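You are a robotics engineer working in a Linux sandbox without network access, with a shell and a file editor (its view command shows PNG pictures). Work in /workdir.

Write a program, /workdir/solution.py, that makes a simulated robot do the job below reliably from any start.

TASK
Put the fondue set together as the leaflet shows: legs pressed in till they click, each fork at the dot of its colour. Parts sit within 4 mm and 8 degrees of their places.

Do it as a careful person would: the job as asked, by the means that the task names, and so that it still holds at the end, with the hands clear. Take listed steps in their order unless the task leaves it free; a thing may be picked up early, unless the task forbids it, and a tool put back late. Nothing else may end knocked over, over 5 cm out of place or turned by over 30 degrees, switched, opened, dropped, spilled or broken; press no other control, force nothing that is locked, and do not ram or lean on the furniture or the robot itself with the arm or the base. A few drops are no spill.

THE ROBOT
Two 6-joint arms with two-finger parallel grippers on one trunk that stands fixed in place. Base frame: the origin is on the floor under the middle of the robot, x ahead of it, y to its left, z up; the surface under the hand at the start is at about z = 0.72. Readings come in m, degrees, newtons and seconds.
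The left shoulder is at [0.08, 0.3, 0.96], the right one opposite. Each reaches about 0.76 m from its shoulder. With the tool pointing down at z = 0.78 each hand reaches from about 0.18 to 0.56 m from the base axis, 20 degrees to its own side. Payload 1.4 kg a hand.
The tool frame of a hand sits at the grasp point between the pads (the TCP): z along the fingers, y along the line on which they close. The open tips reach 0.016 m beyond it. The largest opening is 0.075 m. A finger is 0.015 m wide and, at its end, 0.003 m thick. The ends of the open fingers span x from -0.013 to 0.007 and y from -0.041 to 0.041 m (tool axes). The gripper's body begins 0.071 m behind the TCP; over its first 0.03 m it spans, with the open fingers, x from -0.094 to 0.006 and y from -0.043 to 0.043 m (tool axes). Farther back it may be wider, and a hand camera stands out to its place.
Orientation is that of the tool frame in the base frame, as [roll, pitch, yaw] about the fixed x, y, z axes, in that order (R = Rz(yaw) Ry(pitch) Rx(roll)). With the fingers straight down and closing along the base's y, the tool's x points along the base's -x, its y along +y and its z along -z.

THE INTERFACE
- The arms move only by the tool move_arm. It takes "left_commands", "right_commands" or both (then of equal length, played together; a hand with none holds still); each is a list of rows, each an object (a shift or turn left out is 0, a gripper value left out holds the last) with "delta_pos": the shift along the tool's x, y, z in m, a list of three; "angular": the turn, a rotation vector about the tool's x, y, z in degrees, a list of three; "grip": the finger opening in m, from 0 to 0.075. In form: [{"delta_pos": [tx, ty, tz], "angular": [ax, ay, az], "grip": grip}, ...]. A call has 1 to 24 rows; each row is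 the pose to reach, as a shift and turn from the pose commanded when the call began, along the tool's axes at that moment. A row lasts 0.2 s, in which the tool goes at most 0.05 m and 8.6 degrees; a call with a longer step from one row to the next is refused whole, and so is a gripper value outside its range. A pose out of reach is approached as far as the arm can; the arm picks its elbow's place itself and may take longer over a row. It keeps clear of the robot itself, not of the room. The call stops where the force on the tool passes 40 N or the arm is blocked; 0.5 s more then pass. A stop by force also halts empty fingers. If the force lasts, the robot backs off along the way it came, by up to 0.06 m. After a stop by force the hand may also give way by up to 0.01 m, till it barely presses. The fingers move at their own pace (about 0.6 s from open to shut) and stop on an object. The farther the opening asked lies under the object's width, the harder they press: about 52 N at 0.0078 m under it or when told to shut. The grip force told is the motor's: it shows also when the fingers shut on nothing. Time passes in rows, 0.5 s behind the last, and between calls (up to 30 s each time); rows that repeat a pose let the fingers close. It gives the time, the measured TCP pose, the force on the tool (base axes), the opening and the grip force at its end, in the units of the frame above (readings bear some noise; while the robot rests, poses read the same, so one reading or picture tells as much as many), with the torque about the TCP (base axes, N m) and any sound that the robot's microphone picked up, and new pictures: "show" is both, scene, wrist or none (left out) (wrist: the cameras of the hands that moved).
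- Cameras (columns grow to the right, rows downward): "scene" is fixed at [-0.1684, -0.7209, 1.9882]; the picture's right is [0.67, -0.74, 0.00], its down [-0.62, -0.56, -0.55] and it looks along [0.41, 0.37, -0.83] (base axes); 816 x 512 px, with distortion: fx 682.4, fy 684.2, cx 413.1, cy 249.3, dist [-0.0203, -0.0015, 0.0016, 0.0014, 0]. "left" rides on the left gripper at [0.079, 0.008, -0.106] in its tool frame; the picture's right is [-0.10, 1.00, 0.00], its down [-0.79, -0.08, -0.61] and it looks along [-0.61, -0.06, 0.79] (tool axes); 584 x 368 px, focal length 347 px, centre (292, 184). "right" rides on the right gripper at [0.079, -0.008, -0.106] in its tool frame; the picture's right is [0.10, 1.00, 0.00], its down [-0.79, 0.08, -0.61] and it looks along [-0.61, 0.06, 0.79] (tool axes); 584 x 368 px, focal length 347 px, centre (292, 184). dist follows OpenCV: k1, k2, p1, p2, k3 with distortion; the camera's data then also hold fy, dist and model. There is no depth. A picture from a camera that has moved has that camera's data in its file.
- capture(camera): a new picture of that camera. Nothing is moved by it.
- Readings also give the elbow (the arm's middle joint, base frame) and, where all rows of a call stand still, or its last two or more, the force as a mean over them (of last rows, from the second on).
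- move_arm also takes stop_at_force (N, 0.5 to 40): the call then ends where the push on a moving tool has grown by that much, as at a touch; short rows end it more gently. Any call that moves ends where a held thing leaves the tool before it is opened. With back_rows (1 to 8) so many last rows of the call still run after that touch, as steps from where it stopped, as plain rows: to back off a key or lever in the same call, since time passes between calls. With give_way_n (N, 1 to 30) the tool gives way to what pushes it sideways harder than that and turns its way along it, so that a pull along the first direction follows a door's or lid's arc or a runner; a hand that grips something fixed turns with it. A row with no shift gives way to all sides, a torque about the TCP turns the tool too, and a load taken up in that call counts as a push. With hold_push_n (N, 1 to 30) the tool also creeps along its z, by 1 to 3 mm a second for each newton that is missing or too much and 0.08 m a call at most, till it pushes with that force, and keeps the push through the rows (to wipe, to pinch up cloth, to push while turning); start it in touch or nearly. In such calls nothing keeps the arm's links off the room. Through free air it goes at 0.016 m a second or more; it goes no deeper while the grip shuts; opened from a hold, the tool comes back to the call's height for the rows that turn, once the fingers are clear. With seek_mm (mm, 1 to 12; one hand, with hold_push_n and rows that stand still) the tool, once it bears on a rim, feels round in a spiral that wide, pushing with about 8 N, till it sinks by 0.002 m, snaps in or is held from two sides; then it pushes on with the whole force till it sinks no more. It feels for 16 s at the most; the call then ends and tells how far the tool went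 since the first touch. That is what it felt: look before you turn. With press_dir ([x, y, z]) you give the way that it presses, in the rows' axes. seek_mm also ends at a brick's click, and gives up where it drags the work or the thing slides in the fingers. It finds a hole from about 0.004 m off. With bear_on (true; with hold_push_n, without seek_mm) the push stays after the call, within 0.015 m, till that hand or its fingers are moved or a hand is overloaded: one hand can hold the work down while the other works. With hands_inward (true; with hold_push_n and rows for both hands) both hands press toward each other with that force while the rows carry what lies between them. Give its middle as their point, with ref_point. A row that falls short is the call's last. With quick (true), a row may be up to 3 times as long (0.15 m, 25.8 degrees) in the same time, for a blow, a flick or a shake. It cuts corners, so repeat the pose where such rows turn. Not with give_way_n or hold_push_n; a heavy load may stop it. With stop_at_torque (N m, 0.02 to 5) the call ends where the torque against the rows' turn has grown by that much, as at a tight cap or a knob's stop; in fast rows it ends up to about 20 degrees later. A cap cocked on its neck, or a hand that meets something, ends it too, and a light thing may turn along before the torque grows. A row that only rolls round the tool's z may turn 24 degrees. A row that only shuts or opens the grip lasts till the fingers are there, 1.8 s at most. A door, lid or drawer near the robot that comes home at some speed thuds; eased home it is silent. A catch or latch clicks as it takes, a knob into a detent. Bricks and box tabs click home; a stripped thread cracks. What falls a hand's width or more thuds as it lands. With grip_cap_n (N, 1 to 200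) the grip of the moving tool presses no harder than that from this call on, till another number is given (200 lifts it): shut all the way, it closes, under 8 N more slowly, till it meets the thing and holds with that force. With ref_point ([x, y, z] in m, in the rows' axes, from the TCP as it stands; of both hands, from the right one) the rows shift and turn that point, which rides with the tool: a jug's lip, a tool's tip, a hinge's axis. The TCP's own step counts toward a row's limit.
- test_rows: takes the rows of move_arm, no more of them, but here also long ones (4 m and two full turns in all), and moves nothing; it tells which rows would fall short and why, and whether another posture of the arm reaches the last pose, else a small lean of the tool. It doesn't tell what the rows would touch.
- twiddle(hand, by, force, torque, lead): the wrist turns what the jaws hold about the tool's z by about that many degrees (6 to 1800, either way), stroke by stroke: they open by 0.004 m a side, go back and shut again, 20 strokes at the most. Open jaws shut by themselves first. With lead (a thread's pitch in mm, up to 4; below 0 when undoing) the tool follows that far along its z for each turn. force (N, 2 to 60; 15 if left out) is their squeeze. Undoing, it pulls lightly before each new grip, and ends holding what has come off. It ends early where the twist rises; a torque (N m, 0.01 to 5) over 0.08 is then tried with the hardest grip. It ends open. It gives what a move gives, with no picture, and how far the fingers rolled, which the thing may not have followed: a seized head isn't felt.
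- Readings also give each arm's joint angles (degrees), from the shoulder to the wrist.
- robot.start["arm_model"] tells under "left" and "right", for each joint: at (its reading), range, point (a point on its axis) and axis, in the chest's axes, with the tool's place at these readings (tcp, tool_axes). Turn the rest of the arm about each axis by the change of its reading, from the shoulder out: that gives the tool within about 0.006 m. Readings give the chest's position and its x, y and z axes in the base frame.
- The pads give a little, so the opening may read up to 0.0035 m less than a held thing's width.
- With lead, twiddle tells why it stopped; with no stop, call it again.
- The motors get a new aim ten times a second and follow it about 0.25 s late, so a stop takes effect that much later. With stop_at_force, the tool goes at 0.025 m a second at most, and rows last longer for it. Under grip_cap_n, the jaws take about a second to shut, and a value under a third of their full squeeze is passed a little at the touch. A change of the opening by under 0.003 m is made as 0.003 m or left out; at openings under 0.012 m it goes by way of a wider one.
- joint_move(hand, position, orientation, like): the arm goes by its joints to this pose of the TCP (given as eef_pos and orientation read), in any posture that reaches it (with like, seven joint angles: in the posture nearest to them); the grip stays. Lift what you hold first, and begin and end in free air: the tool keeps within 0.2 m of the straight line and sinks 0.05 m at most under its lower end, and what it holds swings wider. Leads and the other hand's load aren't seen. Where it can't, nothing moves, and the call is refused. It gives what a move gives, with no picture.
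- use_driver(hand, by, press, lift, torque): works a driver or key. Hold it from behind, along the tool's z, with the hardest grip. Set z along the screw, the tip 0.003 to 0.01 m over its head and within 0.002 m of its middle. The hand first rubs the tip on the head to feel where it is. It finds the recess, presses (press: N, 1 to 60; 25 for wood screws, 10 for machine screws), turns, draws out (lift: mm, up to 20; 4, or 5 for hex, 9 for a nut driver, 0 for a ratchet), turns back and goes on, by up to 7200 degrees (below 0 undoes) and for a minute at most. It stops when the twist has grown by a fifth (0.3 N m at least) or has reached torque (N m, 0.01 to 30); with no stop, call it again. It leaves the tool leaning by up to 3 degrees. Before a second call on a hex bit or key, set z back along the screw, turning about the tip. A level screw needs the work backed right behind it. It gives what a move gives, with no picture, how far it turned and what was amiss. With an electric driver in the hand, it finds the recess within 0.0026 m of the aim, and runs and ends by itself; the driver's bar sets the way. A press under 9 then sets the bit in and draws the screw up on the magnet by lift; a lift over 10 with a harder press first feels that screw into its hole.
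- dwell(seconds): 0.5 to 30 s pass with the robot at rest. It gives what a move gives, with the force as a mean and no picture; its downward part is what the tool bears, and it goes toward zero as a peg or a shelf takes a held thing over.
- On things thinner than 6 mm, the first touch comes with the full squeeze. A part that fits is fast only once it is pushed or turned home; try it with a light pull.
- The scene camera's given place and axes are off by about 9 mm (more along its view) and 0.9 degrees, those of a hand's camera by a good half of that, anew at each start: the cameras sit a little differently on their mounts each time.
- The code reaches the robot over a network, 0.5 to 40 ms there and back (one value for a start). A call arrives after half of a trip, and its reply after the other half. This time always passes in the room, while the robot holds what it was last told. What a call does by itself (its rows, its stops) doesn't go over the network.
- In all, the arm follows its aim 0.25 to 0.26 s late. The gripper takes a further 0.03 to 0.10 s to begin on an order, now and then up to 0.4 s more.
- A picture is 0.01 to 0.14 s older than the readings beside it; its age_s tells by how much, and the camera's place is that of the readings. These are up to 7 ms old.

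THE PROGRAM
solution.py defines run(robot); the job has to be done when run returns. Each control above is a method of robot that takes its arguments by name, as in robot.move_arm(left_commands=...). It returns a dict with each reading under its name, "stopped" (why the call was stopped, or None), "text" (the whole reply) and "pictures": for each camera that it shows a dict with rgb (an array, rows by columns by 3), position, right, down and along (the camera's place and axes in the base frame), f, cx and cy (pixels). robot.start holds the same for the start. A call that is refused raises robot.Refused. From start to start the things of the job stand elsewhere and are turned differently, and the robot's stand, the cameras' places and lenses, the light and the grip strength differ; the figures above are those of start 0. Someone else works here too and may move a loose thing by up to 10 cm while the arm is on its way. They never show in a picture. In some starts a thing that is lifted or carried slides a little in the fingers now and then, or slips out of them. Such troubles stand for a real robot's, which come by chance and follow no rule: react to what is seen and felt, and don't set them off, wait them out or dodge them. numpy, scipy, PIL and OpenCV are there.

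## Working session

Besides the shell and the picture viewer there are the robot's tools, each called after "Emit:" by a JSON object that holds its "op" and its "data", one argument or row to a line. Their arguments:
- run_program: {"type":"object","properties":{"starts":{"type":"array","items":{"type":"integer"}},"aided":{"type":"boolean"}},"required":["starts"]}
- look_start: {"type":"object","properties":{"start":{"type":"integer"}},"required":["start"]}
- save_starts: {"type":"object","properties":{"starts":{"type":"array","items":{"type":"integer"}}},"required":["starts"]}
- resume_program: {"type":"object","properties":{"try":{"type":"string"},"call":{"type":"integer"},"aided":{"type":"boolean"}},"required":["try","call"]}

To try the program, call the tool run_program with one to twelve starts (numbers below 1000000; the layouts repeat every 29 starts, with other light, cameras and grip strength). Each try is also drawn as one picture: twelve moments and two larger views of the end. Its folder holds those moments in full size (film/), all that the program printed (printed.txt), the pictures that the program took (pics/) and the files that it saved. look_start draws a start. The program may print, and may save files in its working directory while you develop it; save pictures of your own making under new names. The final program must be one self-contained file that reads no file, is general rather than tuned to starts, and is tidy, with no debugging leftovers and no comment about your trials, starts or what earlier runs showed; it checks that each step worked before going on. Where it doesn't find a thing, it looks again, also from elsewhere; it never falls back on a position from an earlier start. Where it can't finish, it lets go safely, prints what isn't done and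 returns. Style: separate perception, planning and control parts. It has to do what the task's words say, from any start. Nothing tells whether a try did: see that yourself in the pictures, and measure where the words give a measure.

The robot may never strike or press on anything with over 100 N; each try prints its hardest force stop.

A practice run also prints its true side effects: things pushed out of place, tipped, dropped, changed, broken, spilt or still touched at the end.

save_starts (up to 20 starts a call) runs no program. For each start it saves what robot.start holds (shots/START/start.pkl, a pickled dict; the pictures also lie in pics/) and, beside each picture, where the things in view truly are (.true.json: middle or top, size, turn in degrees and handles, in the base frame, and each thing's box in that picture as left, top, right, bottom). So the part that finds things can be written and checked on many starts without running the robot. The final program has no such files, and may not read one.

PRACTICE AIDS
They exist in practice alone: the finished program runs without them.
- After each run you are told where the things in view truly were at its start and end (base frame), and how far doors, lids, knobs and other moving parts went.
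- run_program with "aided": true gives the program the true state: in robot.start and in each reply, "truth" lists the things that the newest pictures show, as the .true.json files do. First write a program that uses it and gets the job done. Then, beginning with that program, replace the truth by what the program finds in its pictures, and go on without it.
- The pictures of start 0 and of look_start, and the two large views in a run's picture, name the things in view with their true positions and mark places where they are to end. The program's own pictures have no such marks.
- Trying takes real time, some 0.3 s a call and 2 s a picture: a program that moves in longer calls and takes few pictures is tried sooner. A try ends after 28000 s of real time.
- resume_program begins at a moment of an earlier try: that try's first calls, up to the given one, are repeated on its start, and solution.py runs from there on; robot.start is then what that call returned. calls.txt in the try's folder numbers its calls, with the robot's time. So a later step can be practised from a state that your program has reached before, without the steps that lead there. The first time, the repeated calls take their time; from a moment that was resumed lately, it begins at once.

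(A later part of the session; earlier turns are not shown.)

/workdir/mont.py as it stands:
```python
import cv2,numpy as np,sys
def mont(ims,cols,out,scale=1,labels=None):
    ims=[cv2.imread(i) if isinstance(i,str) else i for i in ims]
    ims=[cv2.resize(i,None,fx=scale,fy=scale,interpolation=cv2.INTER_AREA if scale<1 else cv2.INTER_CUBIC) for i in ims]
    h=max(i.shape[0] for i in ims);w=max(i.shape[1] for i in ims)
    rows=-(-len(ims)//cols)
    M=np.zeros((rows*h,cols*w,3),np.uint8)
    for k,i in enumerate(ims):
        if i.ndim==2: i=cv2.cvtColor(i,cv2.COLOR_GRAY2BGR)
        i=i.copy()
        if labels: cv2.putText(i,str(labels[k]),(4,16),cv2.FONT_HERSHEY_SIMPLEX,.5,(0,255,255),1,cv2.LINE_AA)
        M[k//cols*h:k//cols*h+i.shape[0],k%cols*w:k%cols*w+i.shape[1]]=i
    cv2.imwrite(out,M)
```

```bash
cd /workdir; ls -R runs/003_start19; cat runs/003_start19/calls.txt; cut -c1-400 runs/003_start19/printed.txt | head -70; python3 -c "
from mont import *
import glob
f=sorted(glob.glob('runs/003_start19/pics/*right.png'))
mont(f,2,'v/a.png',1.5,[x[-13:] for x in f])
"
```

```text
runs/003_start19:
calls.txt
film
film.png
pics
printed.txt
solution.py

runs/003_start19/film:
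00_0s.png
01_0s.png
02_5s.png
03_5s.png
04_5s.png
05_5s.png
06_5s.png
07_5s.png
08_5s.png
09_5s.png
10_5s.png
11_5s.png

runs/003_start19/pics:
000_left.json
000_left.png
000_right.json
000_right.png
000_scene.json
000_scene.png
002_right.json
002_right.png
004_right.json
004_right.png
006_right.json
006_right.png
008_right.json
008_right.png
011_right.json
011_right.png
012_scene.json
012_scene.png
1 1.2 s joint_move
2 1.2 s capture
3 2.3 s joint_move
4 2.3 s capture
5 3.2 s joint_move
6 3.2 s capture
7 4.4 s joint_move
8 4.4 s capture
9 5.3 s joint_move
10 5.3 s capture
11 5.3 s capture
/workdir/runs/003_start19 ['.link', 'solution.py', 'printed.txt', 'pics'] True
['Refused', 'start']
dict_keys(['stopped', 'text', 't', 'left_eef_pos', 'left_orientation', 'left_force', 'left_wrist_torque', 'left_finger_gap', 'left_grip_force', 'left_joint angles', 'left_elbow', 'right_eef_pos', 'right_orientation', 'right_force', 'right_wrist_torque', 'right_finger_gap', 'right_grip_force', 'right_joint angles', 'right_elbow', 'chest position', 'chest axes', 'truth', 'pictures', 'arm_model'])
[{"name": "fondue base", "centre": [0.475, -0.1, 0.799], "size": [0.296, 0.286, 0.14], "yaw": -90.0, "tilt": 0, "foot_top_z": [0.729, 0.869]}, {"name": "fondue burner", "centre": [0.714, -0.087, 0.735], "size": [0.052, 0.052, 0.03], "yaw": 90.0, "tilt": 0, "foot_top_z": [0.72, 0.75]}, {"name": "fuel tin", "centre": [0.436, -0.587, 0.738], "size": [0.043, 0.043, 0.036], "yaw": 25.0, "tilt": 0, "foo
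t: 1.2
left_eef_pos: [0.3084, 0.2981, 1.024]
left_orientation: [-179.5, 0.2, 179.6]
left_force: [-0.5, 0.0, -0.6]
left_wrist_torque: [-0.02, -0.03, 0.02]
left_finger_gap: 0.0749
left_grip_force: 0.1
left_joint angles: [0.1, 4.9, 0.0, 89.4, 85.4, 89.5, -0.3]
left_elbow: [0.103, 0.2999, 1.2229]
right_eef_pos: [0.5794, -0.2991, 0.9707]
right_orientation: [180.0, 34.9, -180.0]
right_force: [-3.4, -0.8, -1.2]
right_wrist_torque: [-0.04, 0.02, -0.01]
right_finger_gap: 0.0749
right_grip_force: 0.0
right_joint angles: [0.1, 33.6, 0.0, 67.2, 44.3, 90.0, 0.1]
right_elbow: [0.226, -0.2999, 1.18]
chest position: [0.0002, 0.0001, 0.96]
chest axes: [[1.0, 0.0, 0.0], [0.0, 1.0, 0.0], [0.0, 0.0, 1.0]]
dict_keys(['stopped', 'text', 'taken', 'truth', 'pictures']) taken
t: 2.3
left_eef_pos: [0.3083, 0.2982, 1.024]
left_orientation: [-179.5, 0.2, 179.6]
left_force: [-0.8, -0.6, -0.1]
left_wrist_torque: [0.0, -0.01, 0.0]
left_finger_gap: 0.0749
left_grip_force: 0.1
left_joint angles: [0.1, 4.9, 0.0, 89.4, 85.4, 89.5, -0.3]
left_elbow: [0.103, 0.2999, 1.2229]
right_eef_pos: [0.6604, -0.2193, 0.9497]
right_orientation: [-179.8, 40.3, -179.7]
right_force: [-5.6, -1.0, -1.2]
right_wrist_torque: [-0.01, 0.02, 0.05]
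right_finger_gap: 0.0749
right_grip_force: 0.0
right_joint angles: [8.7, 55.9, 0.0, 35.6, 48.6, 95.7, 6.5]
right_elbow: [0.2959, -0.2641, 1.1081]
chest position: [0.0002, 0.0001, 0.96]
chest axes: [[1.0, 0.0, 0.0], [0.0, 1.0, 0.0], [0.0, 0.0, 1.0]]
dict_keys(['stopped', 'text', 'taken', 'truth', 'pictures']) taken
t: 3.2
left_eef_pos: [0.3084, 0.2979, 1.024]
left_orientation: [-179.5, 0.2, 179.6]
left_force: [0.5, -0.3, 0.5]
left_wrist_torque: [0.0, -0.01, 0.03]
left_finger_gap: 0.0749
left_grip_force: 0.0
left_joint angles: [0.2, 4.9, 0.0, 89.4, 85.4, 89.5, -0.3]
left_elbow: [0.103, 0.2999, 1.2229]
right_eef_pos: [0.6611, -0.3792, 0.9517]
right_orientation: [180.0, 40.3, 179.8]
right_force: [-4.0, 1.5, -0.8]
right_wrist_torque: [0.02, 0.0, -0.04]
right_finger_gap: 0.0749
right_grip_force: 0.1
right_joint angles: [-8.5, 56.5, 0.0, 34.0, 49.5, 84.7, -6.3]
right_elbow: [0.2969, -0.3351, 1.106]
chest position: [0.0002, 0.0001, 0.96]
chest axes: [[1.0, -0.0001, 0.0], [0.0001, 1.0, 0.0], [0.0, 0.0, 1.0]]
dict_keys(['stopped', 'text', 'taken', 'truth', 'pictures']) taken
t: 4.4
left_eef_pos: [0.3083, 0.2981, 1.024]
left_orientation: [-179.5, 0.2, 179.6]
left_force: [-1.8, -0.2, -1.1]
left_wrist_torque: [-0.01, -0.03, 0.01]
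left_finger_gap: 0.0749
```

View /workdir/v/a.png

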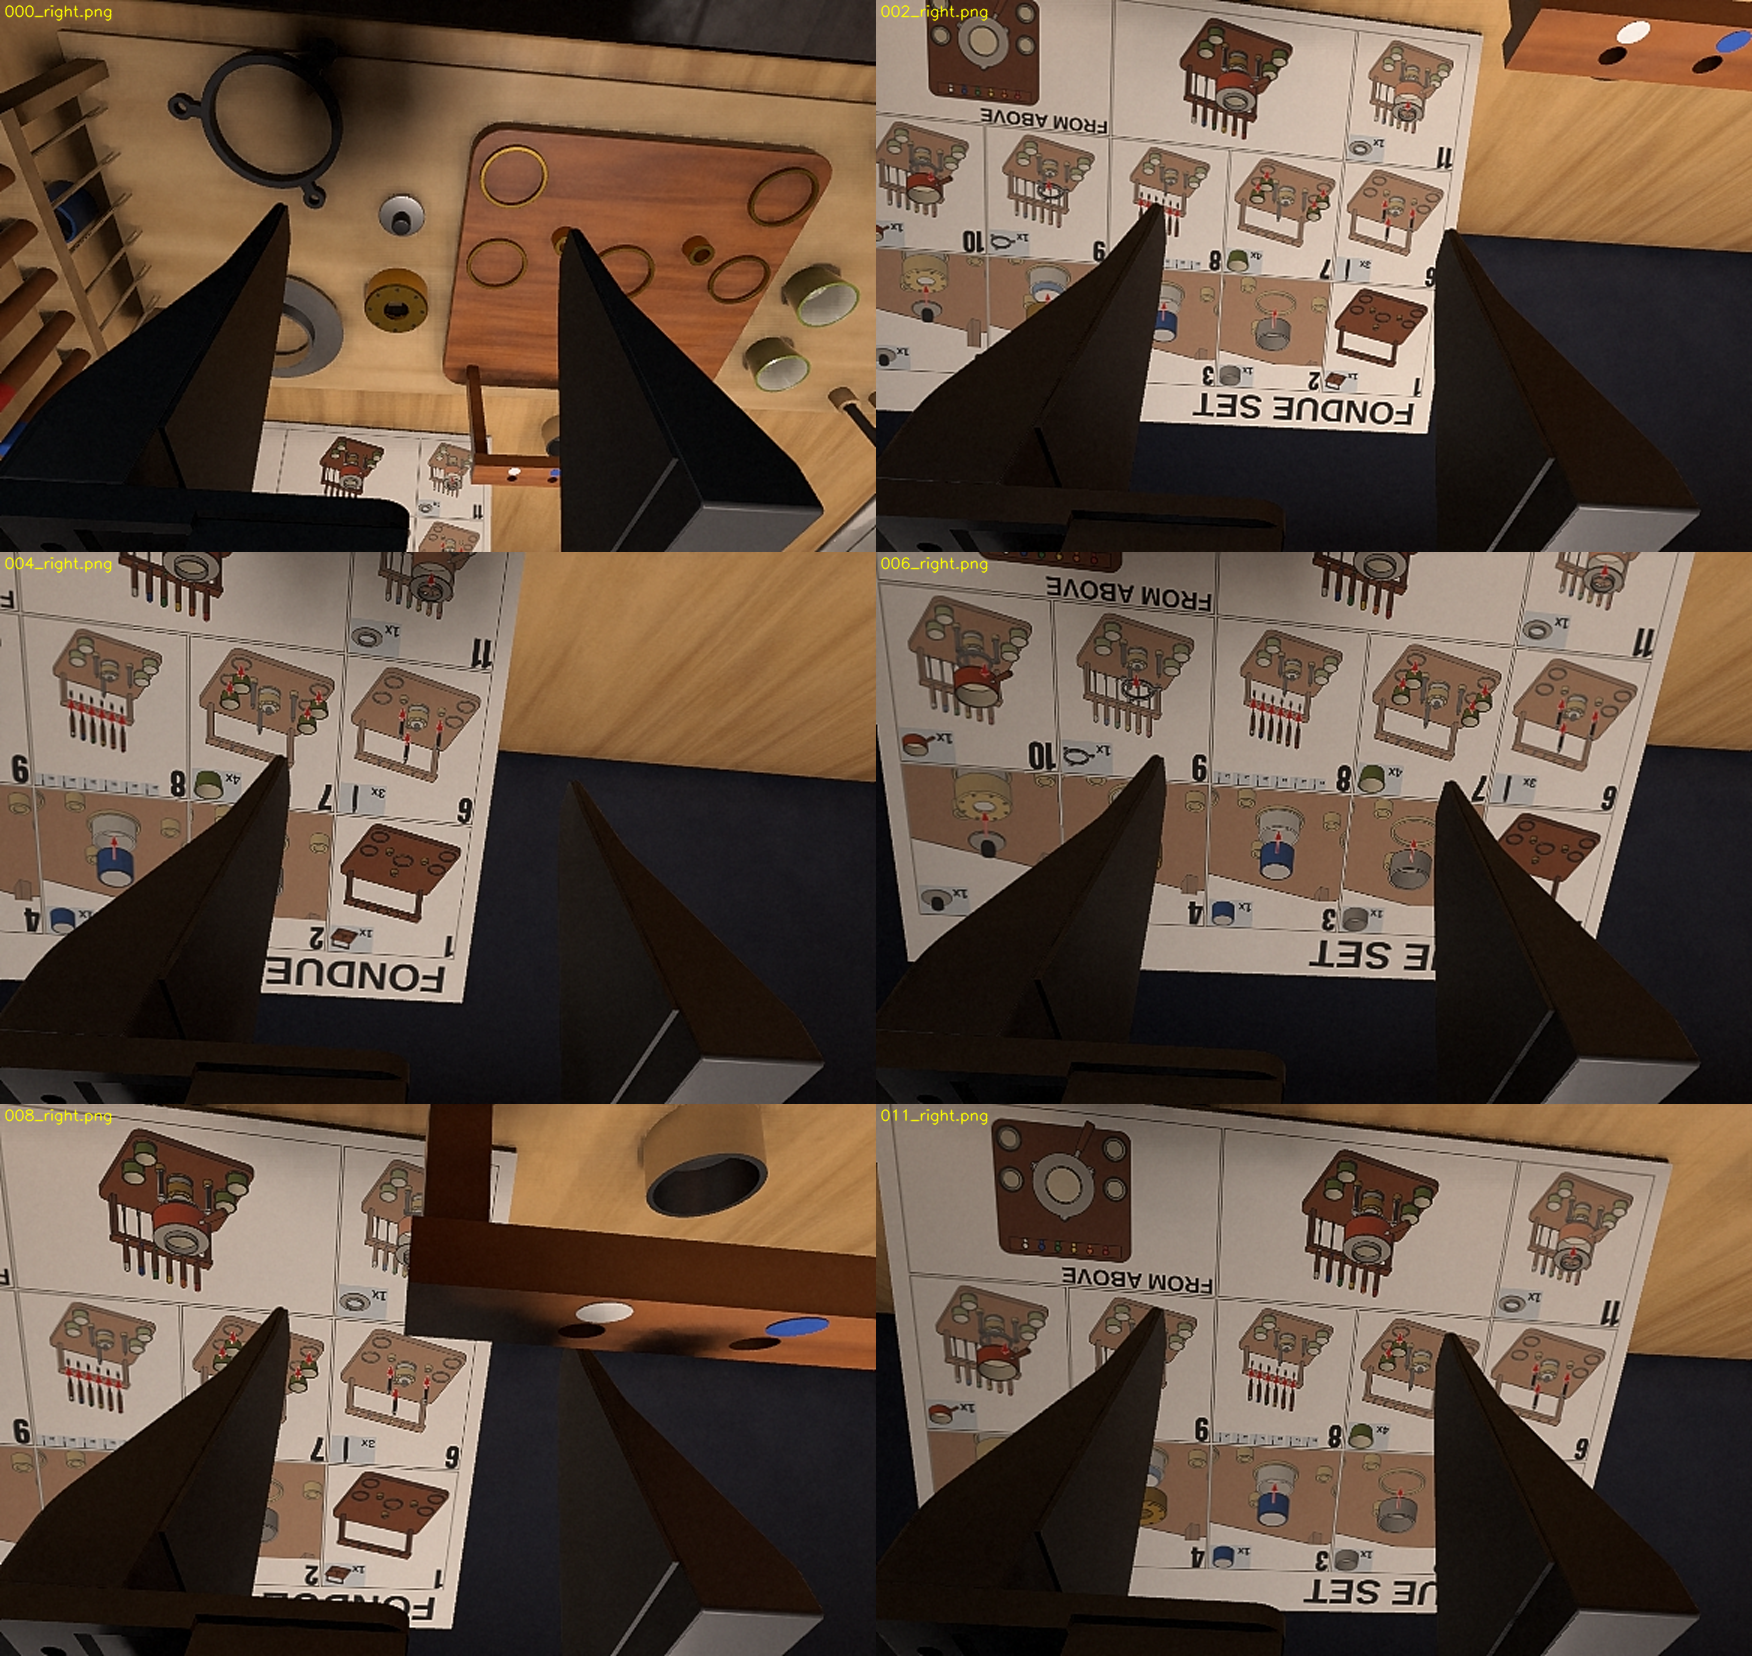

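```bash
cd /workdir; cat > dev.py <<'E'
import numpy as np, json, cv2, pickle
from scipy.spatial.transform import Rotation as Rot
def loadcam(p):
    c=json.load(open(p+'.json')); c['rgb']=cv2.imread(p+'.png')[...,::-1]
    for k in ('position','right','down','along'): c[k]=np.array(c[k])
    return c
def ray(c,u,v):
    d=c['along']+c['right']*(u-c['cx'])/c['f']+c['down']*(v-c['cy'])/c.get('fy',c['f'])
    return d/np.linalg.norm(d)
def tri(obs):
    A=np.zeros((3,3));b=np.zeros(3)
    for c,u,v in obs:
        d=ray(c,u,v);P=np.eye(3)-np.outer(d,d);A+=P;b+=P@c['position']
    return np.linalg.solve(A,b)
E
python3 -c "
from dev import *
d='runs/003_start19/pics/'
a,b,c,e=[loadcam(d+n+'_right') for n in ('002','011','008','006')]
print(tri([(a,71,30),(b,124,57)]))
print(tri([(a,(1238-876)/1.5,98/1.5),(b,(1367-876)/1.5,(1250-1104)/1.5),(c,180/1.5,(1243-1104)/1.5)]))
print(tri([(a,(1425-876)/1.5,433/1.5),(c,453/1.5,(1628-1104)/1.5)]))
print(tri([(a,(1480-876)/1.5,35/1.5),(b,(1668-876)/1.5,(1163-1104)/1.5)]))
print(a['position'],b['position'],c['position'])
"
```

```text
[ 0.748833   -0.51266657  0.77920728]
[ 0.7589546  -0.34787876  0.78789246]
[ 0.92038145 -0.17443385  1.00005115]
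[ 0.73828261 -0.18302669  0.73606288]
[ 0.454  -0.3072  1.0123] [ 0.492  -0.3865  0.9287] [ 0.493  -0.2273  0.9011]
```

```bash
cd /workdir; cat > solution.py <<'E'
import numpy as np, os, pickle, json
from scipy.spatial.transform import Rotation as Rot
def rpy(R): return Rot.from_matrix(R).as_euler('xyz',degrees=True).tolist()
def run(robot):
    R0=Rot.from_euler('xyz',[180,0,180],degrees=True).as_matrix()
    for p,tilt,az in [([0.6,-0.38,0.97],40,0),([0.68,-0.42,0.86],42,-15),([0.715,-0.47,0.82],45,-15),([0.725,-0.35,0.83],45,0),([0.725,-0.35,0.90],45,0),([0.74,-0.40,0.92],60,-10),([0.74,-0.46,0.92],60,-10),([0.74,-0.28,0.93],50,0)]:
        R=Rot.from_euler('z',az,degrees=True).as_matrix()@Rot.from_euler('y',-tilt,degrees=True).as_matrix()@R0
        try:
            r=robot.joint_move(hand='right',position=p,orientation=rpy(R))
            r=robot.capture(camera='right')
        except robot.Refused as e: print('refused',e)
E
```

```text
(no output)
```

Emit:
{"op": "run_program", "data": {
  "starts": [19]
}}

```text
start 19: the program ran to its end; ended at 5 s after 13 calls; force stops 0; side effects: none; picture: runs/004_start19/film.png
truly, at the start (base frame, m): fondue base middle [0.475, -0.1, 0.799], turned -90.0 degrees; fondue burner middle [0.714, -0.087, 0.735], turned 90.0 degrees; fuel tin middle [0.436, -0.587, 0.738], turned 25.0 degrees; burner cover middle [0.509, -0.3, 0.742], turned -90.0 degrees; flame snuffer middle [0.419, -0.3, 0.742], turned -90.0 degrees; pot ring middle [0.344, -0.414, 0.736], turned 174.0 degrees; fondue pot middle [0.419, 0.265, 0.767], turned 90.0 degrees; splash guard middle [0.558, -0.421, 0.741], turned -90.0 degrees; sauce cup middle [0.315, 0.102, 0.746], turned -69.0 degrees; sauce cup middle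 [0.469, 0.099, 0.746], turned 92.0 degrees; sauce cup middle [0.561, 0.1, 0.746], turned 41.0 degrees; sauce cup middle [0.677, 0.068, 0.742], turned 161.0 degrees; red fondue fork middle [0.451, -0.527, 0.835], turned -90.0 degrees; orange fondue fork middle [0.343, -0.527, 0.835], turned -90.0 degrees; yellow fondue fork middle [0.523, -0.527, 0.835], turned -90.0 degrees; green fondue fork middle [0.379, -0.527, 0.835], turned -90.0 degrees
truly, at the end (base frame, m): fondue base middle [0.475, -0.1, 0.799], turned -90.0 degrees; fondue burner middle [0.714, -0.087, 0.735], turned 90.0 degrees; fuel tin middle [0.436, -0.587, 0.738], turned 25.0 degrees; burner cover middle [0.509, -0.3, 0.742], turned -90.0 degrees; flame snuffer middle [0.419, -0.3, 0.742], turned -90.0 degrees; pot ring middle [0.344, -0.414, 0.736], turned 174.0 degrees; fondue pot middle [0.419, 0.265, 0.767], turned 90.0 degrees; splash guard middle [0.558, -0.421, 0.741], turned -90.0 degrees; sauce cup middle [0.315, 0.102, 0.746], turned -69.0 degrees; sauce cup middle [0.469, 0.099, 0.746], turned 92.0 degrees; sauce cup middle [0.561, 0.1, 0.746], turned 41.0 degrees; sauce cup middle [0.677, 0.068, 0.742], turned 161.0 degrees; red fondue fork middle [0.451, -0.527, 0.835], turned -90.0 degrees; orange fondue fork middle [0.343, -0.527, 0.835], turned -90.0 degrees; yellow fondue fork middle [0.523, -0.527, 0.835], turned -90.0 degrees; green fondue fork middle [0.379, -0.527, 0.835], turned -90.0 degrees
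refused it found no way there; nothing moved
refused it found no way there; nothing moved
refused it found no way there; nothing moved
```

```bash
cd /workdir; ls runs/*/pics | tail -30; python3 -c "
from mont import *
import glob
d=sorted(glob.glob('runs/*'))[-1]
f=sorted(glob.glob(d+'/pics/*right.png'))[2:]
mont([cv2.imread(x)[::-1,::-1] for x in f[:6]],2,'v/a.png',1.6,[x[-13:] for x in f])
"
```

```text
002_right.json
002_right.png
004_right.json
004_right.png
006_right.json
006_right.png
008_right.json
008_right.png
011_right.json
011_right.png
012_scene.json
012_scene.png

runs/004_start19/pics:
000_left.json
000_left.png
000_right.json
000_right.png
000_scene.json
000_scene.png
002_right.json
002_right.png
004_right.json
004_right.png
007_right.json
007_right.png
010_right.json
010_right.png
012_right.json
012_right.png
```

View /workdir/v/a.png

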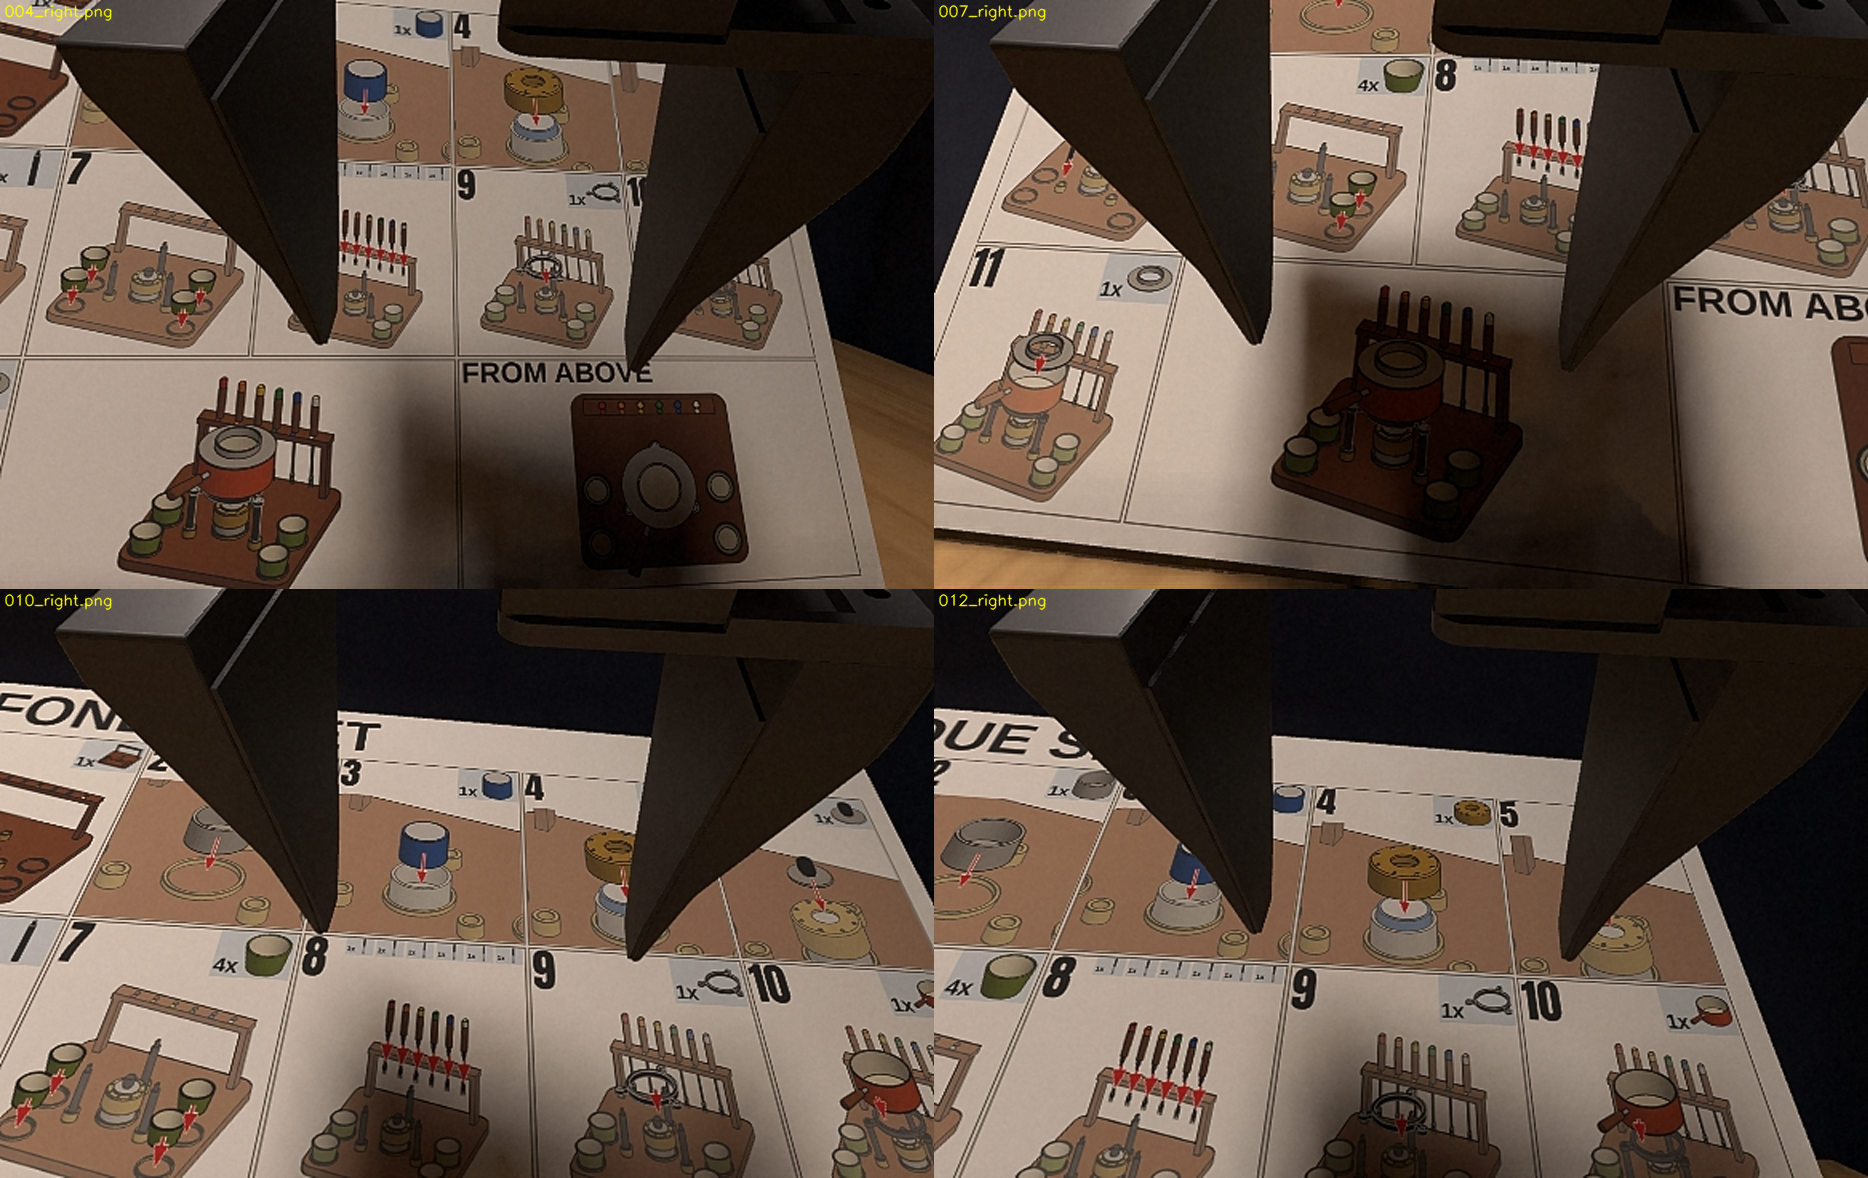

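```bash
cd /workdir; python3 -c "
from mont import *
a=cv2.imread('runs/003_start19/pics/011_right.png')[::-1,::-1]
b=cv2.imread('runs/004_start19/pics/004_right.png')[::-1,::-1]
c=cv2.imread('runs/004_start19/pics/002_right.png')[::-1,::-1]
g=lambda x,y:(255*np.clip(x/255.*1.5,0,1)**y).astype(np.uint8)
mont([g(a[230:368,340:584],.7),g(b[215:368,280:560],.6),g(b[215:368,40:280],.7),g(c[::,300:584][180:],.7)],2,'v/a.png',3.4)
"
```

```text
(no output)
```

View /workdir/v/a.png

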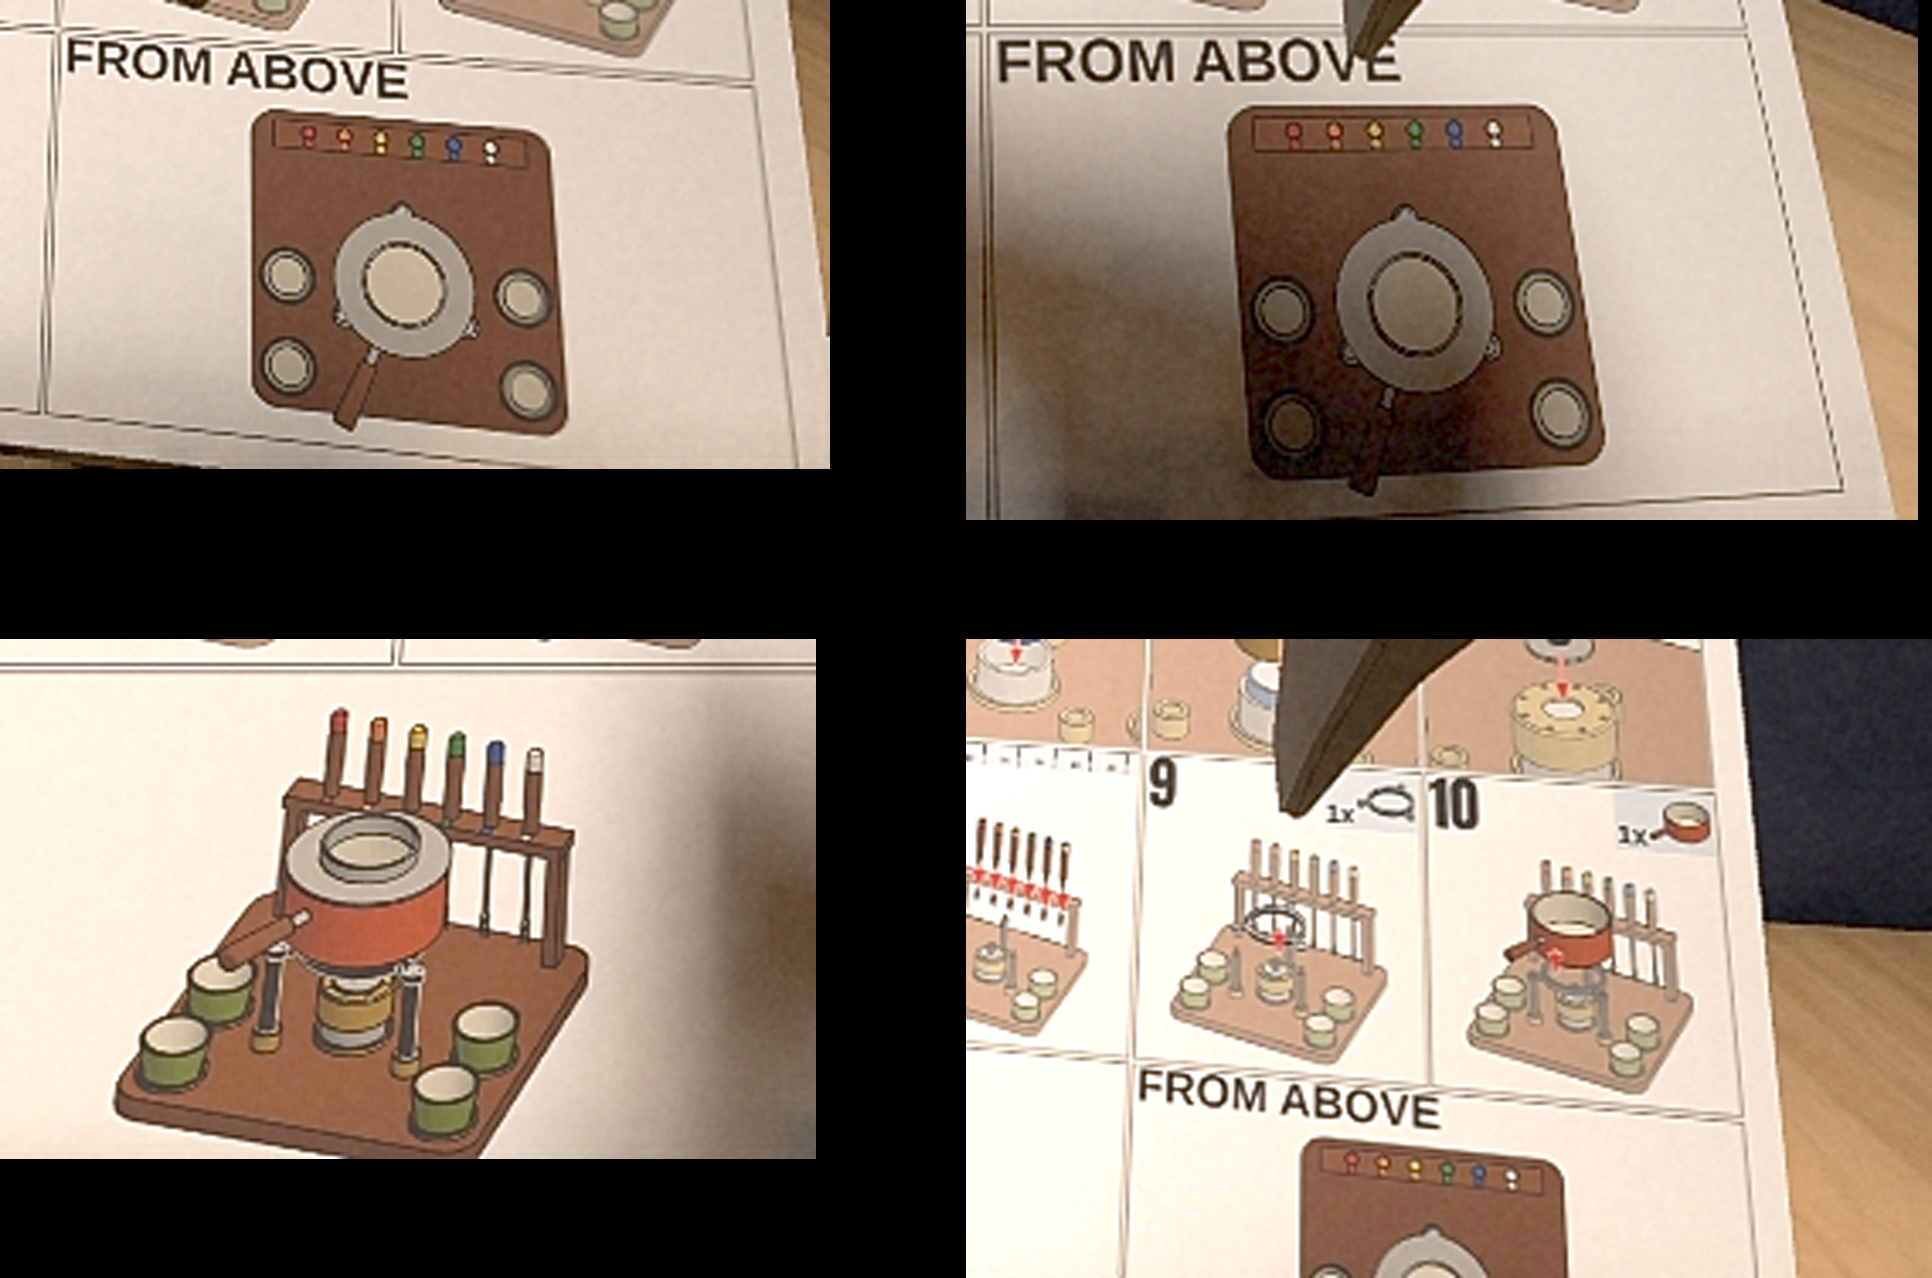

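View /workdir/runs/004_start19/film.png

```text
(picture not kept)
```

```bash
cd /workdir; python3 - <<'E'
import pickle,numpy as np,cv2
for s in list(range(0,40,2)):
    S=pickle.load(open(f'shots/{s}/start.pkl','rb'))
    m=S['arm_model']
    sc=S['pictures']['scene'] if 'pictures' in S else S['scene']
    l=S['left'];r=S['right']
    print(s,S['chest position'],S['chest axes'][0],m['left']['point'][0],m['right']['point'][0],S['left_eef_pos'],S['right_eef_pos'],sc['position'],sc['f'],sc['rgb'].shape,l['f'],r['f'],r['rgb'].shape,[k for k in r if k not in('position','right','down','along','f','cx','cy','rgb','age_s')])
H=cv2.getPerspectiveTransform(np.float32([[252,107],[548,131],[570,438],[252,404]]),np.float32([[.143,.148],[.143,-.148],[-.143,-.148],[-.143,.148]]))
p=cv2.perspectiveTransform(np.float32([[[288,275],[522,297],[288,366],[528,389],[308,132],[490,147],[404,284],[343,427],[374,356],[402,210],[341,316],[472,328]]]),H)[0]
print(p.round(4)); d=p[7]-p[6]; print(np.degrees(np.arctan2(d[1],d[0])))
E
```

```text
Traceback (most recent call last):
  File "<stdin>", line 6, in <module>
KeyError: 'left'
```

```bash
cd /workdir; python3 - <<'E'
import pickle,numpy as np,cv2
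for s in list(range(0,40,2)):
    S=pickle.load(open(f'shots/{s}/start.pkl','rb'))
    m=S['arm_model'];P=S['pictures']
    sc=P['scene']
    l=P['left'];r=P['right']
    print(s,S['chest position'],m['left']['point'][0],m['right']['point'][0],S['left_eef_pos'],S['right_eef_pos'],sc['position'],sc['f'],sc['rgb'].shape,l['f'],r['f'],r['rgb'].shape,[k for k in r if k not in('position','right','down','along','f','cx','cy','rgb','age_s')])
H=cv2.getPerspectiveTransform(np.float32([[252,107],[548,131],[570,438],[252,404]]),np.float32([[.143,.148],[.143,-.148],[-.143,-.148],[-.143,.148]]))
p=cv2.perspectiveTransform(np.float32([[[288,275],[522,297],[288,366],[528,389],[308,132],[490,147],[404,284],[343,427],[374,356],[402,210],[341,316],[472,328]]]),H)[0]
print(p.round(4)); d=p[7]-p[6]; print(np.degrees(np.arctan2(d[1],d[0])))
E
```

```text
0 [0.0, -0.0002, 0.96] [0.06, 0.3, -0.0409] [0.06, -0.3, -0.0409] [0.3079, 0.3012, 1.0236] [0.2883, -0.2694, 1.0231] [-0.1684 -0.7209  1.9882] 682.4 (512, 816, 3) 347.0 347.0 (368, 584, 3) []
2 [-0.0, 0.0, 0.9598] [0.06, 0.3, -0.0409] [0.06, -0.3, -0.0409] [0.306, 0.3009, 1.0236] [0.2481, -0.3062, 1.0234] [-0.4666  1.0787  1.9383] 682.4 (512, 816, 3) 347.0 347.0 (368, 584, 3) []
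4 [-0.0, -0.0001, 0.9601] [0.06, 0.3, -0.0409] [0.06, -0.3, -0.0409] [0.3079, 0.301, 1.0231] [0.2737, -0.2841, 1.0231] [ 0.3205 -0.7911  1.6785] 577.5 (512, 816, 3) 347.0 347.0 (368, 584, 3) []
6 [-0.0001, -0.0001, 0.9598] [0.06, 0.3, -0.0409] [0.06, -0.3, -0.0409] [0.3075, 0.2993, 1.0239] [0.285, -0.2731, 1.0232] [ 0.0177 -0.6299  1.6874] 625.4 (512, 816, 3) 347.0 347.0 (368, 584, 3) []
8 [-0.0001, -0.0, 0.96] [0.06, 0.3, -0.0409] [0.06, -0.3, -0.0409] [0.3083, 0.2987, 1.0234] [0.1764, -0.5363, 1.0229] [-0.4423  0.8205  2.1431] 682.4 (512, 816, 3) 347.0 347.0 (368, 584, 3) []
10 [-0.0001, -0.0, 0.96] [0.06, 0.3, -0.0409] [0.06, -0.3, -0.0409] [0.3072, 0.2992, 1.0236] [0.2552, -0.3012, 1.023] [ 0.236  -0.6885  1.7072] 531.0 (512, 816, 3) 347.0 347.0 (368, 584, 3) []
12 [-0.0002, 0.0001, 0.9601] [0.06, 0.3, -0.0409] [0.06, -0.3, -0.0409] [0.3088, 0.3006, 1.0234] [0.3052, -0.3878, 1.0233] [0.2196 0.5325 1.6445] 536.4 (512, 816, 3) 347.0 347.0 (368, 584, 3) []
14 [-0.0, -0.0001, 0.96] [0.06, 0.3, -0.0409] [0.06, -0.3, -0.0409] [0.3076, 0.3007, 1.0235] [0.2874, -0.2707, 1.0232] [-0.2783  0.907   2.2747] 682.4 (512, 816, 3) 347.0 347.0 (368, 584, 3) []
16 [-0.0, -0.0, 0.9599] [0.06, 0.3, -0.0409] [0.06, -0.3, -0.0409] [0.3075, 0.2989, 1.0232] [0.1592, -0.5384, 1.0233] [-0.4817  0.9446  2.0626] 682.4 (512, 816, 3) 347.0 347.0 (368, 584, 3) []
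18 [0.0, -0.0001, 0.9599] [0.06, 0.3, -0.0409] [0.06, -0.3, -0.0409] [0.3081, 0.3005, 1.0237] [0.2789, -0.3168, 1.0231] [ 0.2135 -0.7824  1.7106] 540.4 (512, 816, 3) 347.0 347.0 (368, 584, 3) []
20 [0.0, 0.0, 0.9601] [0.06, 0.3, -0.0409] [0.06, -0.3, -0.0409] [0.3072, 0.3006, 1.0235] [0.2619, -0.2954, 1.0231] [ 0.0444 -0.5346  1.7095] 593.4 (512, 816, 3) 347.0 347.0 (368, 584, 3) []
22 [0.0001, -0.0, 0.96] [0.06, 0.3, -0.0409] [0.06, -0.3, -0.0409] [0.313, 0.2988, 1.0208] [0.3009, -0.2554, 1.0232] [-0.0077 -0.6025  1.7234] 589.7 (512, 816, 3) 347.0 347.0 (368, 584, 3) []
24 [0.0, 0.0001, 0.9601] [0.06, 0.3, -0.0409] [0.06, -0.3, -0.0409] [0.3083, 0.2993, 1.0234] [0.3125, -0.2412, 1.0233] [0.0648 1.1982 1.174 ] 682.4 (512, 816, 3) 347.0 347.0 (368, 584, 3) []
26 [0.0002, 0.0001, 0.9602] [0.06, 0.3, -0.0409] [0.06, -0.3, -0.0409] [0.3058, 0.3005, 1.0234] [0.2677, -0.2903, 1.0232] [0.114  1.1398 2.1647] 682.4 (512, 816, 3) 347.0 347.0 (368, 584, 3) []
28 [-0.0, -0.0, 0.96] [0.06, 0.3, -0.0409] [0.06, -0.3, -0.0409] [0.2934, 0.4132, 1.021] [0.2191, -0.5026, 1.0219] [0.2051 0.918  1.8336] 584.4 (512, 816, 3) 347.0 347.0 (368, 584, 3) []
30 [-0.0001, -0.0001, 0.9597] [0.06, 0.3, -0.0409] [0.06, -0.3, -0.0409] [0.3063, 0.2994, 1.0241] [0.1587, -0.5382, 1.024] [ 0.0144 -0.7049  1.7375] 517.6 (512, 816, 3) 347.0 347.0 (368, 584, 3) []
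32 [-0.0, 0.0001, 0.9602] [0.06, 0.3, -0.0409] [0.06, -0.3, -0.0409] [0.3092, 0.3005, 1.0235] [0.1848, -0.5273, 1.0231] [ 0.0364 -0.8125  2.0822] 682.4 (512, 816, 3) 347.0 347.0 (368, 584, 3) []
34 [0.0001, 0.0, 0.9602] [0.06, 0.3, -0.0409] [0.06, -0.3, -0.0409] [0.3067, 0.2991, 1.0232] [0.2579, -0.2981, 1.0233] [-0.6177 -0.7333  2.192 ] 682.4 (512, 816, 3) 347.0 347.0 (368, 584, 3) []
36 [-0.0001, -0.0001, 0.9601] [0.06, 0.3, -0.0409] [0.06, -0.3, -0.0409] [0.3056, 0.2996, 1.0229] [0.2999, -0.3806, 1.0234] [-0.4898  1.048   1.9606] 682.4 (512, 816, 3) 347.0 347.0 (368, 584, 3) []
38 [-0.0, -0.0, 0.9601] [0.06, 0.3, -0.0409] [0.06, -0.3, -0.0409] [0.3078, 0.3007, 1.0229] [0.2699, -0.2884, 1.0231] [ 0.1934 -0.7319  1.6981] 504.7 (512, 816, 3) 347.0 347.0 (368, 584, 3) []
[[-0.0204  0.1126]
 [-0.0201 -0.1122]
 [-0.1052  0.1133]
 [-0.1036 -0.1124]
 [ 0.1221  0.0911]
 [ 0.1222 -0.09  ]
 [-0.0184 -0.    ]
 [-0.1548  0.0619]
 [-0.088   0.0309]
 [ 0.0524 -0.0006]
 [-0.0541  0.0616]
 [-0.0533 -0.0632]]
155.57812
```

```bash
cd /workdir; cat > kin0.py <<'E'
import numpy as np
from scipy.spatial.transform import Rotation as Rot
def Rx(d): c,s=np.cos(np.radians(d)),np.sin(np.radians(d)); return np.array([[1,0,0],[0,c,-s],[0,s,c]])
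def Ry(d): c,s=np.cos(np.radians(d)),np.sin(np.radians(d)); return np.array([[c,0,s],[0,1,0],[-s,0,c]])
def Rz(d): c,s=np.cos(np.radians(d)),np.sin(np.radians(d)); return np.array([[c,-s,0],[s,c,0],[0,0,1]])
def pose(R,p):
    T=np.eye(4);T[:3,:3]=R;T[:3,3]=p;return T
def inv(T): return pose(T[:3,:3].T,-T[:3,:3].T@T[:3,3])
R0=np.diag([-1.,1,-1])
SIDE={'right':1,'left':-1}
LO=np.array([-148,-88,2,-88,2,-118.]);HI=np.array([173,118,175,88,178,118.])
L5=0.0739;TOOL=np.array([0.0437,0,0.1664])
def fk(hand,q):
    s=SIDE[hand];B=Rz(s*q[0]);sh=np.array([0.06,-0.3*s,0.96])
    e=np.array([0.02,0,0])+Ry(q[1])@[0,0,0.264]
    w5=e+Ry(q[1]+q[2]-90)@[0.245,0,0.06]
    A=Ry(q[1]+q[2]+q[3]-180)
    R=B@A@Rx(-s*(q[4]-90))@Rz(-s*q[5])@R0
    return pose(R,sh+B@(w5+A@[0,0,-L5])+R@TOOL)
def ik(hand,T):
    s=SIDE[hand];R=T[:3,:3]
    w=T[:3,3]-R@TOOL-[0.06,-0.3*s,0.96]
    az=np.degrees(np.arctan2(w[1],w[0]));M=Rz(-az)@R@R0
    a=np.degrees(np.arctan2(M[0,2],M[2,2]));b=-np.degrees(np.arcsin(M[1,2]));c=np.degrees(np.arctan2(M[1,0],M[1,1]))
    r=np.hypot(w[0],w[1])-0.02+L5*np.sin(np.radians(a));z=w[2]+L5*np.cos(np.radians(a))
    l1,l2=0.264,np.hypot(.245,.06);d=np.hypot(r,z)
    k=(d*d-l1*l1-l2*l2)/(2*l1*l2)
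    if abs(k)>1: return None
    g=np.arccos(k)
    q2=np.degrees(np.arctan2(r,z)-np.arctan2(l2*np.sin(g),l1+l2*np.cos(g)))
    q4=np.degrees(g+np.arctan2(.06,.245))
    q=np.array([s*az,q2,q4,a+180-q2-q4,90-s*b,-s*c])
    return q if np.all(q>=LO) and np.all(q<=HI) else None
def reading(r,h): return pose(Rot.from_euler('xyz',r[h+'_orientation'],degrees=True).as_matrix(),r[h+'_eef_pos'])
def joints(r,h): return np.array(r[h+'_joint angles'])[[0,1,3,4,5,6]]
def ori(az,tilt,roll=0,side=0): return Rz(az)@Ry(-tilt)@Rx(side)@Rz(roll)@R0
E
python3 - <<'E'
import sys;sys.path.insert(0,'/workdir')
from kin0 import *
import pickle
np.set_printoptions(precision=4,suppress=True,linewidth=150)
for s in (0,8,16,28):
    S=pickle.load(open(f'/workdir/shots/{s}/start.pkl','rb'))
    for h in ('left','right'):
        T=reading(S,h);q=joints(S,h);F=fk(h,q);c=S['pictures'][h]
        C=inv(T)@pose(np.c_[c['right'],c['down'],c['along']],c['position'])
        print((inv(T)@F)[:3,3],Rot.from_matrix((inv(T)@F)[:3,:3]).as_rotvec(degrees=True),ik(h,T)-q,C[:3,3],Rot.from_matrix(C[:3,:3]).as_rotvec(degrees=True))
print(fk('right',[8.7,55.9,35.6,48.6,95.7,6.5]),ik('right',pose(Rot.from_euler('xyz',[-179.8,40.3,-179.7],degrees=True).as_matrix(),[.6604,-.2193,.9497])))
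for tilt in (0,10,20,30,40,50,60,75,90):
    print(tilt,[ (z,[round(f(r for r in np.arange(0.05,.9,.002) if ik('right',pose(ori(0,tilt),[.06+r,-.3,z])) is not None),3) for f in (lambda g:min(g,default=0),lambda g:max(g,default=0))]) for z in (0.74,0.8,0.9,1.0,1.06)].__repr__().replace('np.float64',''))
E
```

```text
[0.0001 0.0003 0.0003] [0.     0.1016 0.0005] [ 0.0651 -0.0596 -0.0146 -0.027  -0.0004  0.0651] [ 0.0794  0.0084 -0.1058] [-28.4535 -31.4015  91.7967]
[-0.0003  0.0004 -0.0002] [-0.0084  0.0431 -0.0998] [-0.0849 -0.1297  0.1806 -0.0922  0.0127  0.0152] [ 0.0788 -0.0075 -0.1064] [-30.5666 -27.7703  81.0976]
[-0.0002  0.0001 -0.0002] [-0.0015 -0.1016 -0.0995] [ 0.0435  0.0343  0.0208  0.0463 -0.0009 -0.0565] [ 0.08    0.0083 -0.1056] [-28.5479 -31.3951  91.771 ]
[-0.0006  0.0003 -0.    ] [ 0.0039  0.0125 -0.1   ] [-0.1479 -0.0026  0.0057 -0.0072 -0.0133 -0.0479] [ 0.0792 -0.0071 -0.1061] [-30.6331 -27.7847  81.1446]
[-0.0007  0.0002 -0.0001] [-0.0005 -0.0021  0.    ] [ 0.0326 -0.1597  0.1867 -0.0252 -0.0005  0.0326] [ 0.0787  0.0081 -0.1058] [-28.5365 -31.1595  91.7524]
[-0.0001  0.      0.    ] [ 0.0083  0.0296 -0.0001] [-0.0434 -0.0138 -0.0008  0.0063 -0.0298 -0.0433] [ 0.0791 -0.0083 -0.1061] [-30.6302 -27.5807  81.0366]
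[-0.0002 -0.0002  0.0001] [ 0.0543  0.0629 -0.1   ] [-0.0105 -0.0924  0.0663 -0.0525  0.0271 -0.1111] [ 0.0789  0.0083 -0.1059] [-28.318  -31.333   91.8019]
[-0.0004  0.0001 -0.0002] [-0.0043 -0.0345  0.0016] [-0.0565 -0.0416  0.0941 -0.0313  0.0269 -0.058 ] [ 0.0788 -0.008  -0.1061] [-30.4907 -27.7597  81.1783]
[[-0.7634 -0.0011  0.646   0.6605]
 [-0.0029  1.     -0.0016 -0.2199]
 [-0.646  -0.0031 -0.7634  0.9496]
 [ 0.      0.      0.      1.    ]] [ 8.7412 55.7317 35.9331 48.3655 95.6469  6.4595]
0 [(0.74, [(0.06), (0.492)]), (0.8, [(0.05), (0.486)]), (0.9, [(0.05), (0.452)]), (1.0, [(0.092), (0.354)]), (1.06, [0, 0])]
10 [(0.74, [(0.102), (0.534)]), (0.8, [(0.05), (0.528)]), (0.9, [(0.05), (0.5)]), (1.0, [(0.072), (0.434)]), (1.06, [(0.172), (0.334)])]
20 [(0.74, [(0.144), (0.576)]), (0.8, [(0.088), (0.57)]), (0.9, [(0.05), (0.544)]), (1.0, [(0.058), (0.494)]), (1.06, [(0.114), (0.438)])]
30 [(0.74, [(0.188), (0.618)]), (0.8, [(0.152), (0.612)]), (0.9, [(0.05), (0.588)]), (1.0, [(0.05), (0.542)]), (1.06, [(0.082), (0.498)])]
40 [(0.74, [(0.226), (0.656)]), (0.8, [(0.21), (0.654)]), (0.9, [(0.086), (0.634)]), (1.0, [(0.074), (0.59)]), (1.06, [(0.074), (0.552)])]
50 [(0.74, [(0.256), (0.69)]), (0.8, [(0.258), (0.69)]), (0.9, [(0.136), (0.676)]), (1.0, [(0.1), (0.638)]), (1.06, [(0.1), (0.604)])]
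60 [(0.74, [(0.336), (0.718)]), (0.8, [(0.292), (0.722)]), (0.9, [(0.18), (0.712)]), (1.0, [(0.124), (0.682)]), (1.06, [(0.124), (0.652)])]
75 [(0.74, [(0.472), (0.742)]), (0.8, [(0.422), (0.754)]), (0.9, [(0.314), (0.754)]), (1.0, [(0.19), (0.736)]), (1.06, [(0.15), (0.714)])]
90 [(0.74, [(0.586), (0.744)]), (0.8, [(0.562), (0.762)]), (0.9, [(0.466), (0.776)]), (1.0, [(0.238), (0.768)]), (1.06, [(0.21), (0.756)])]
```

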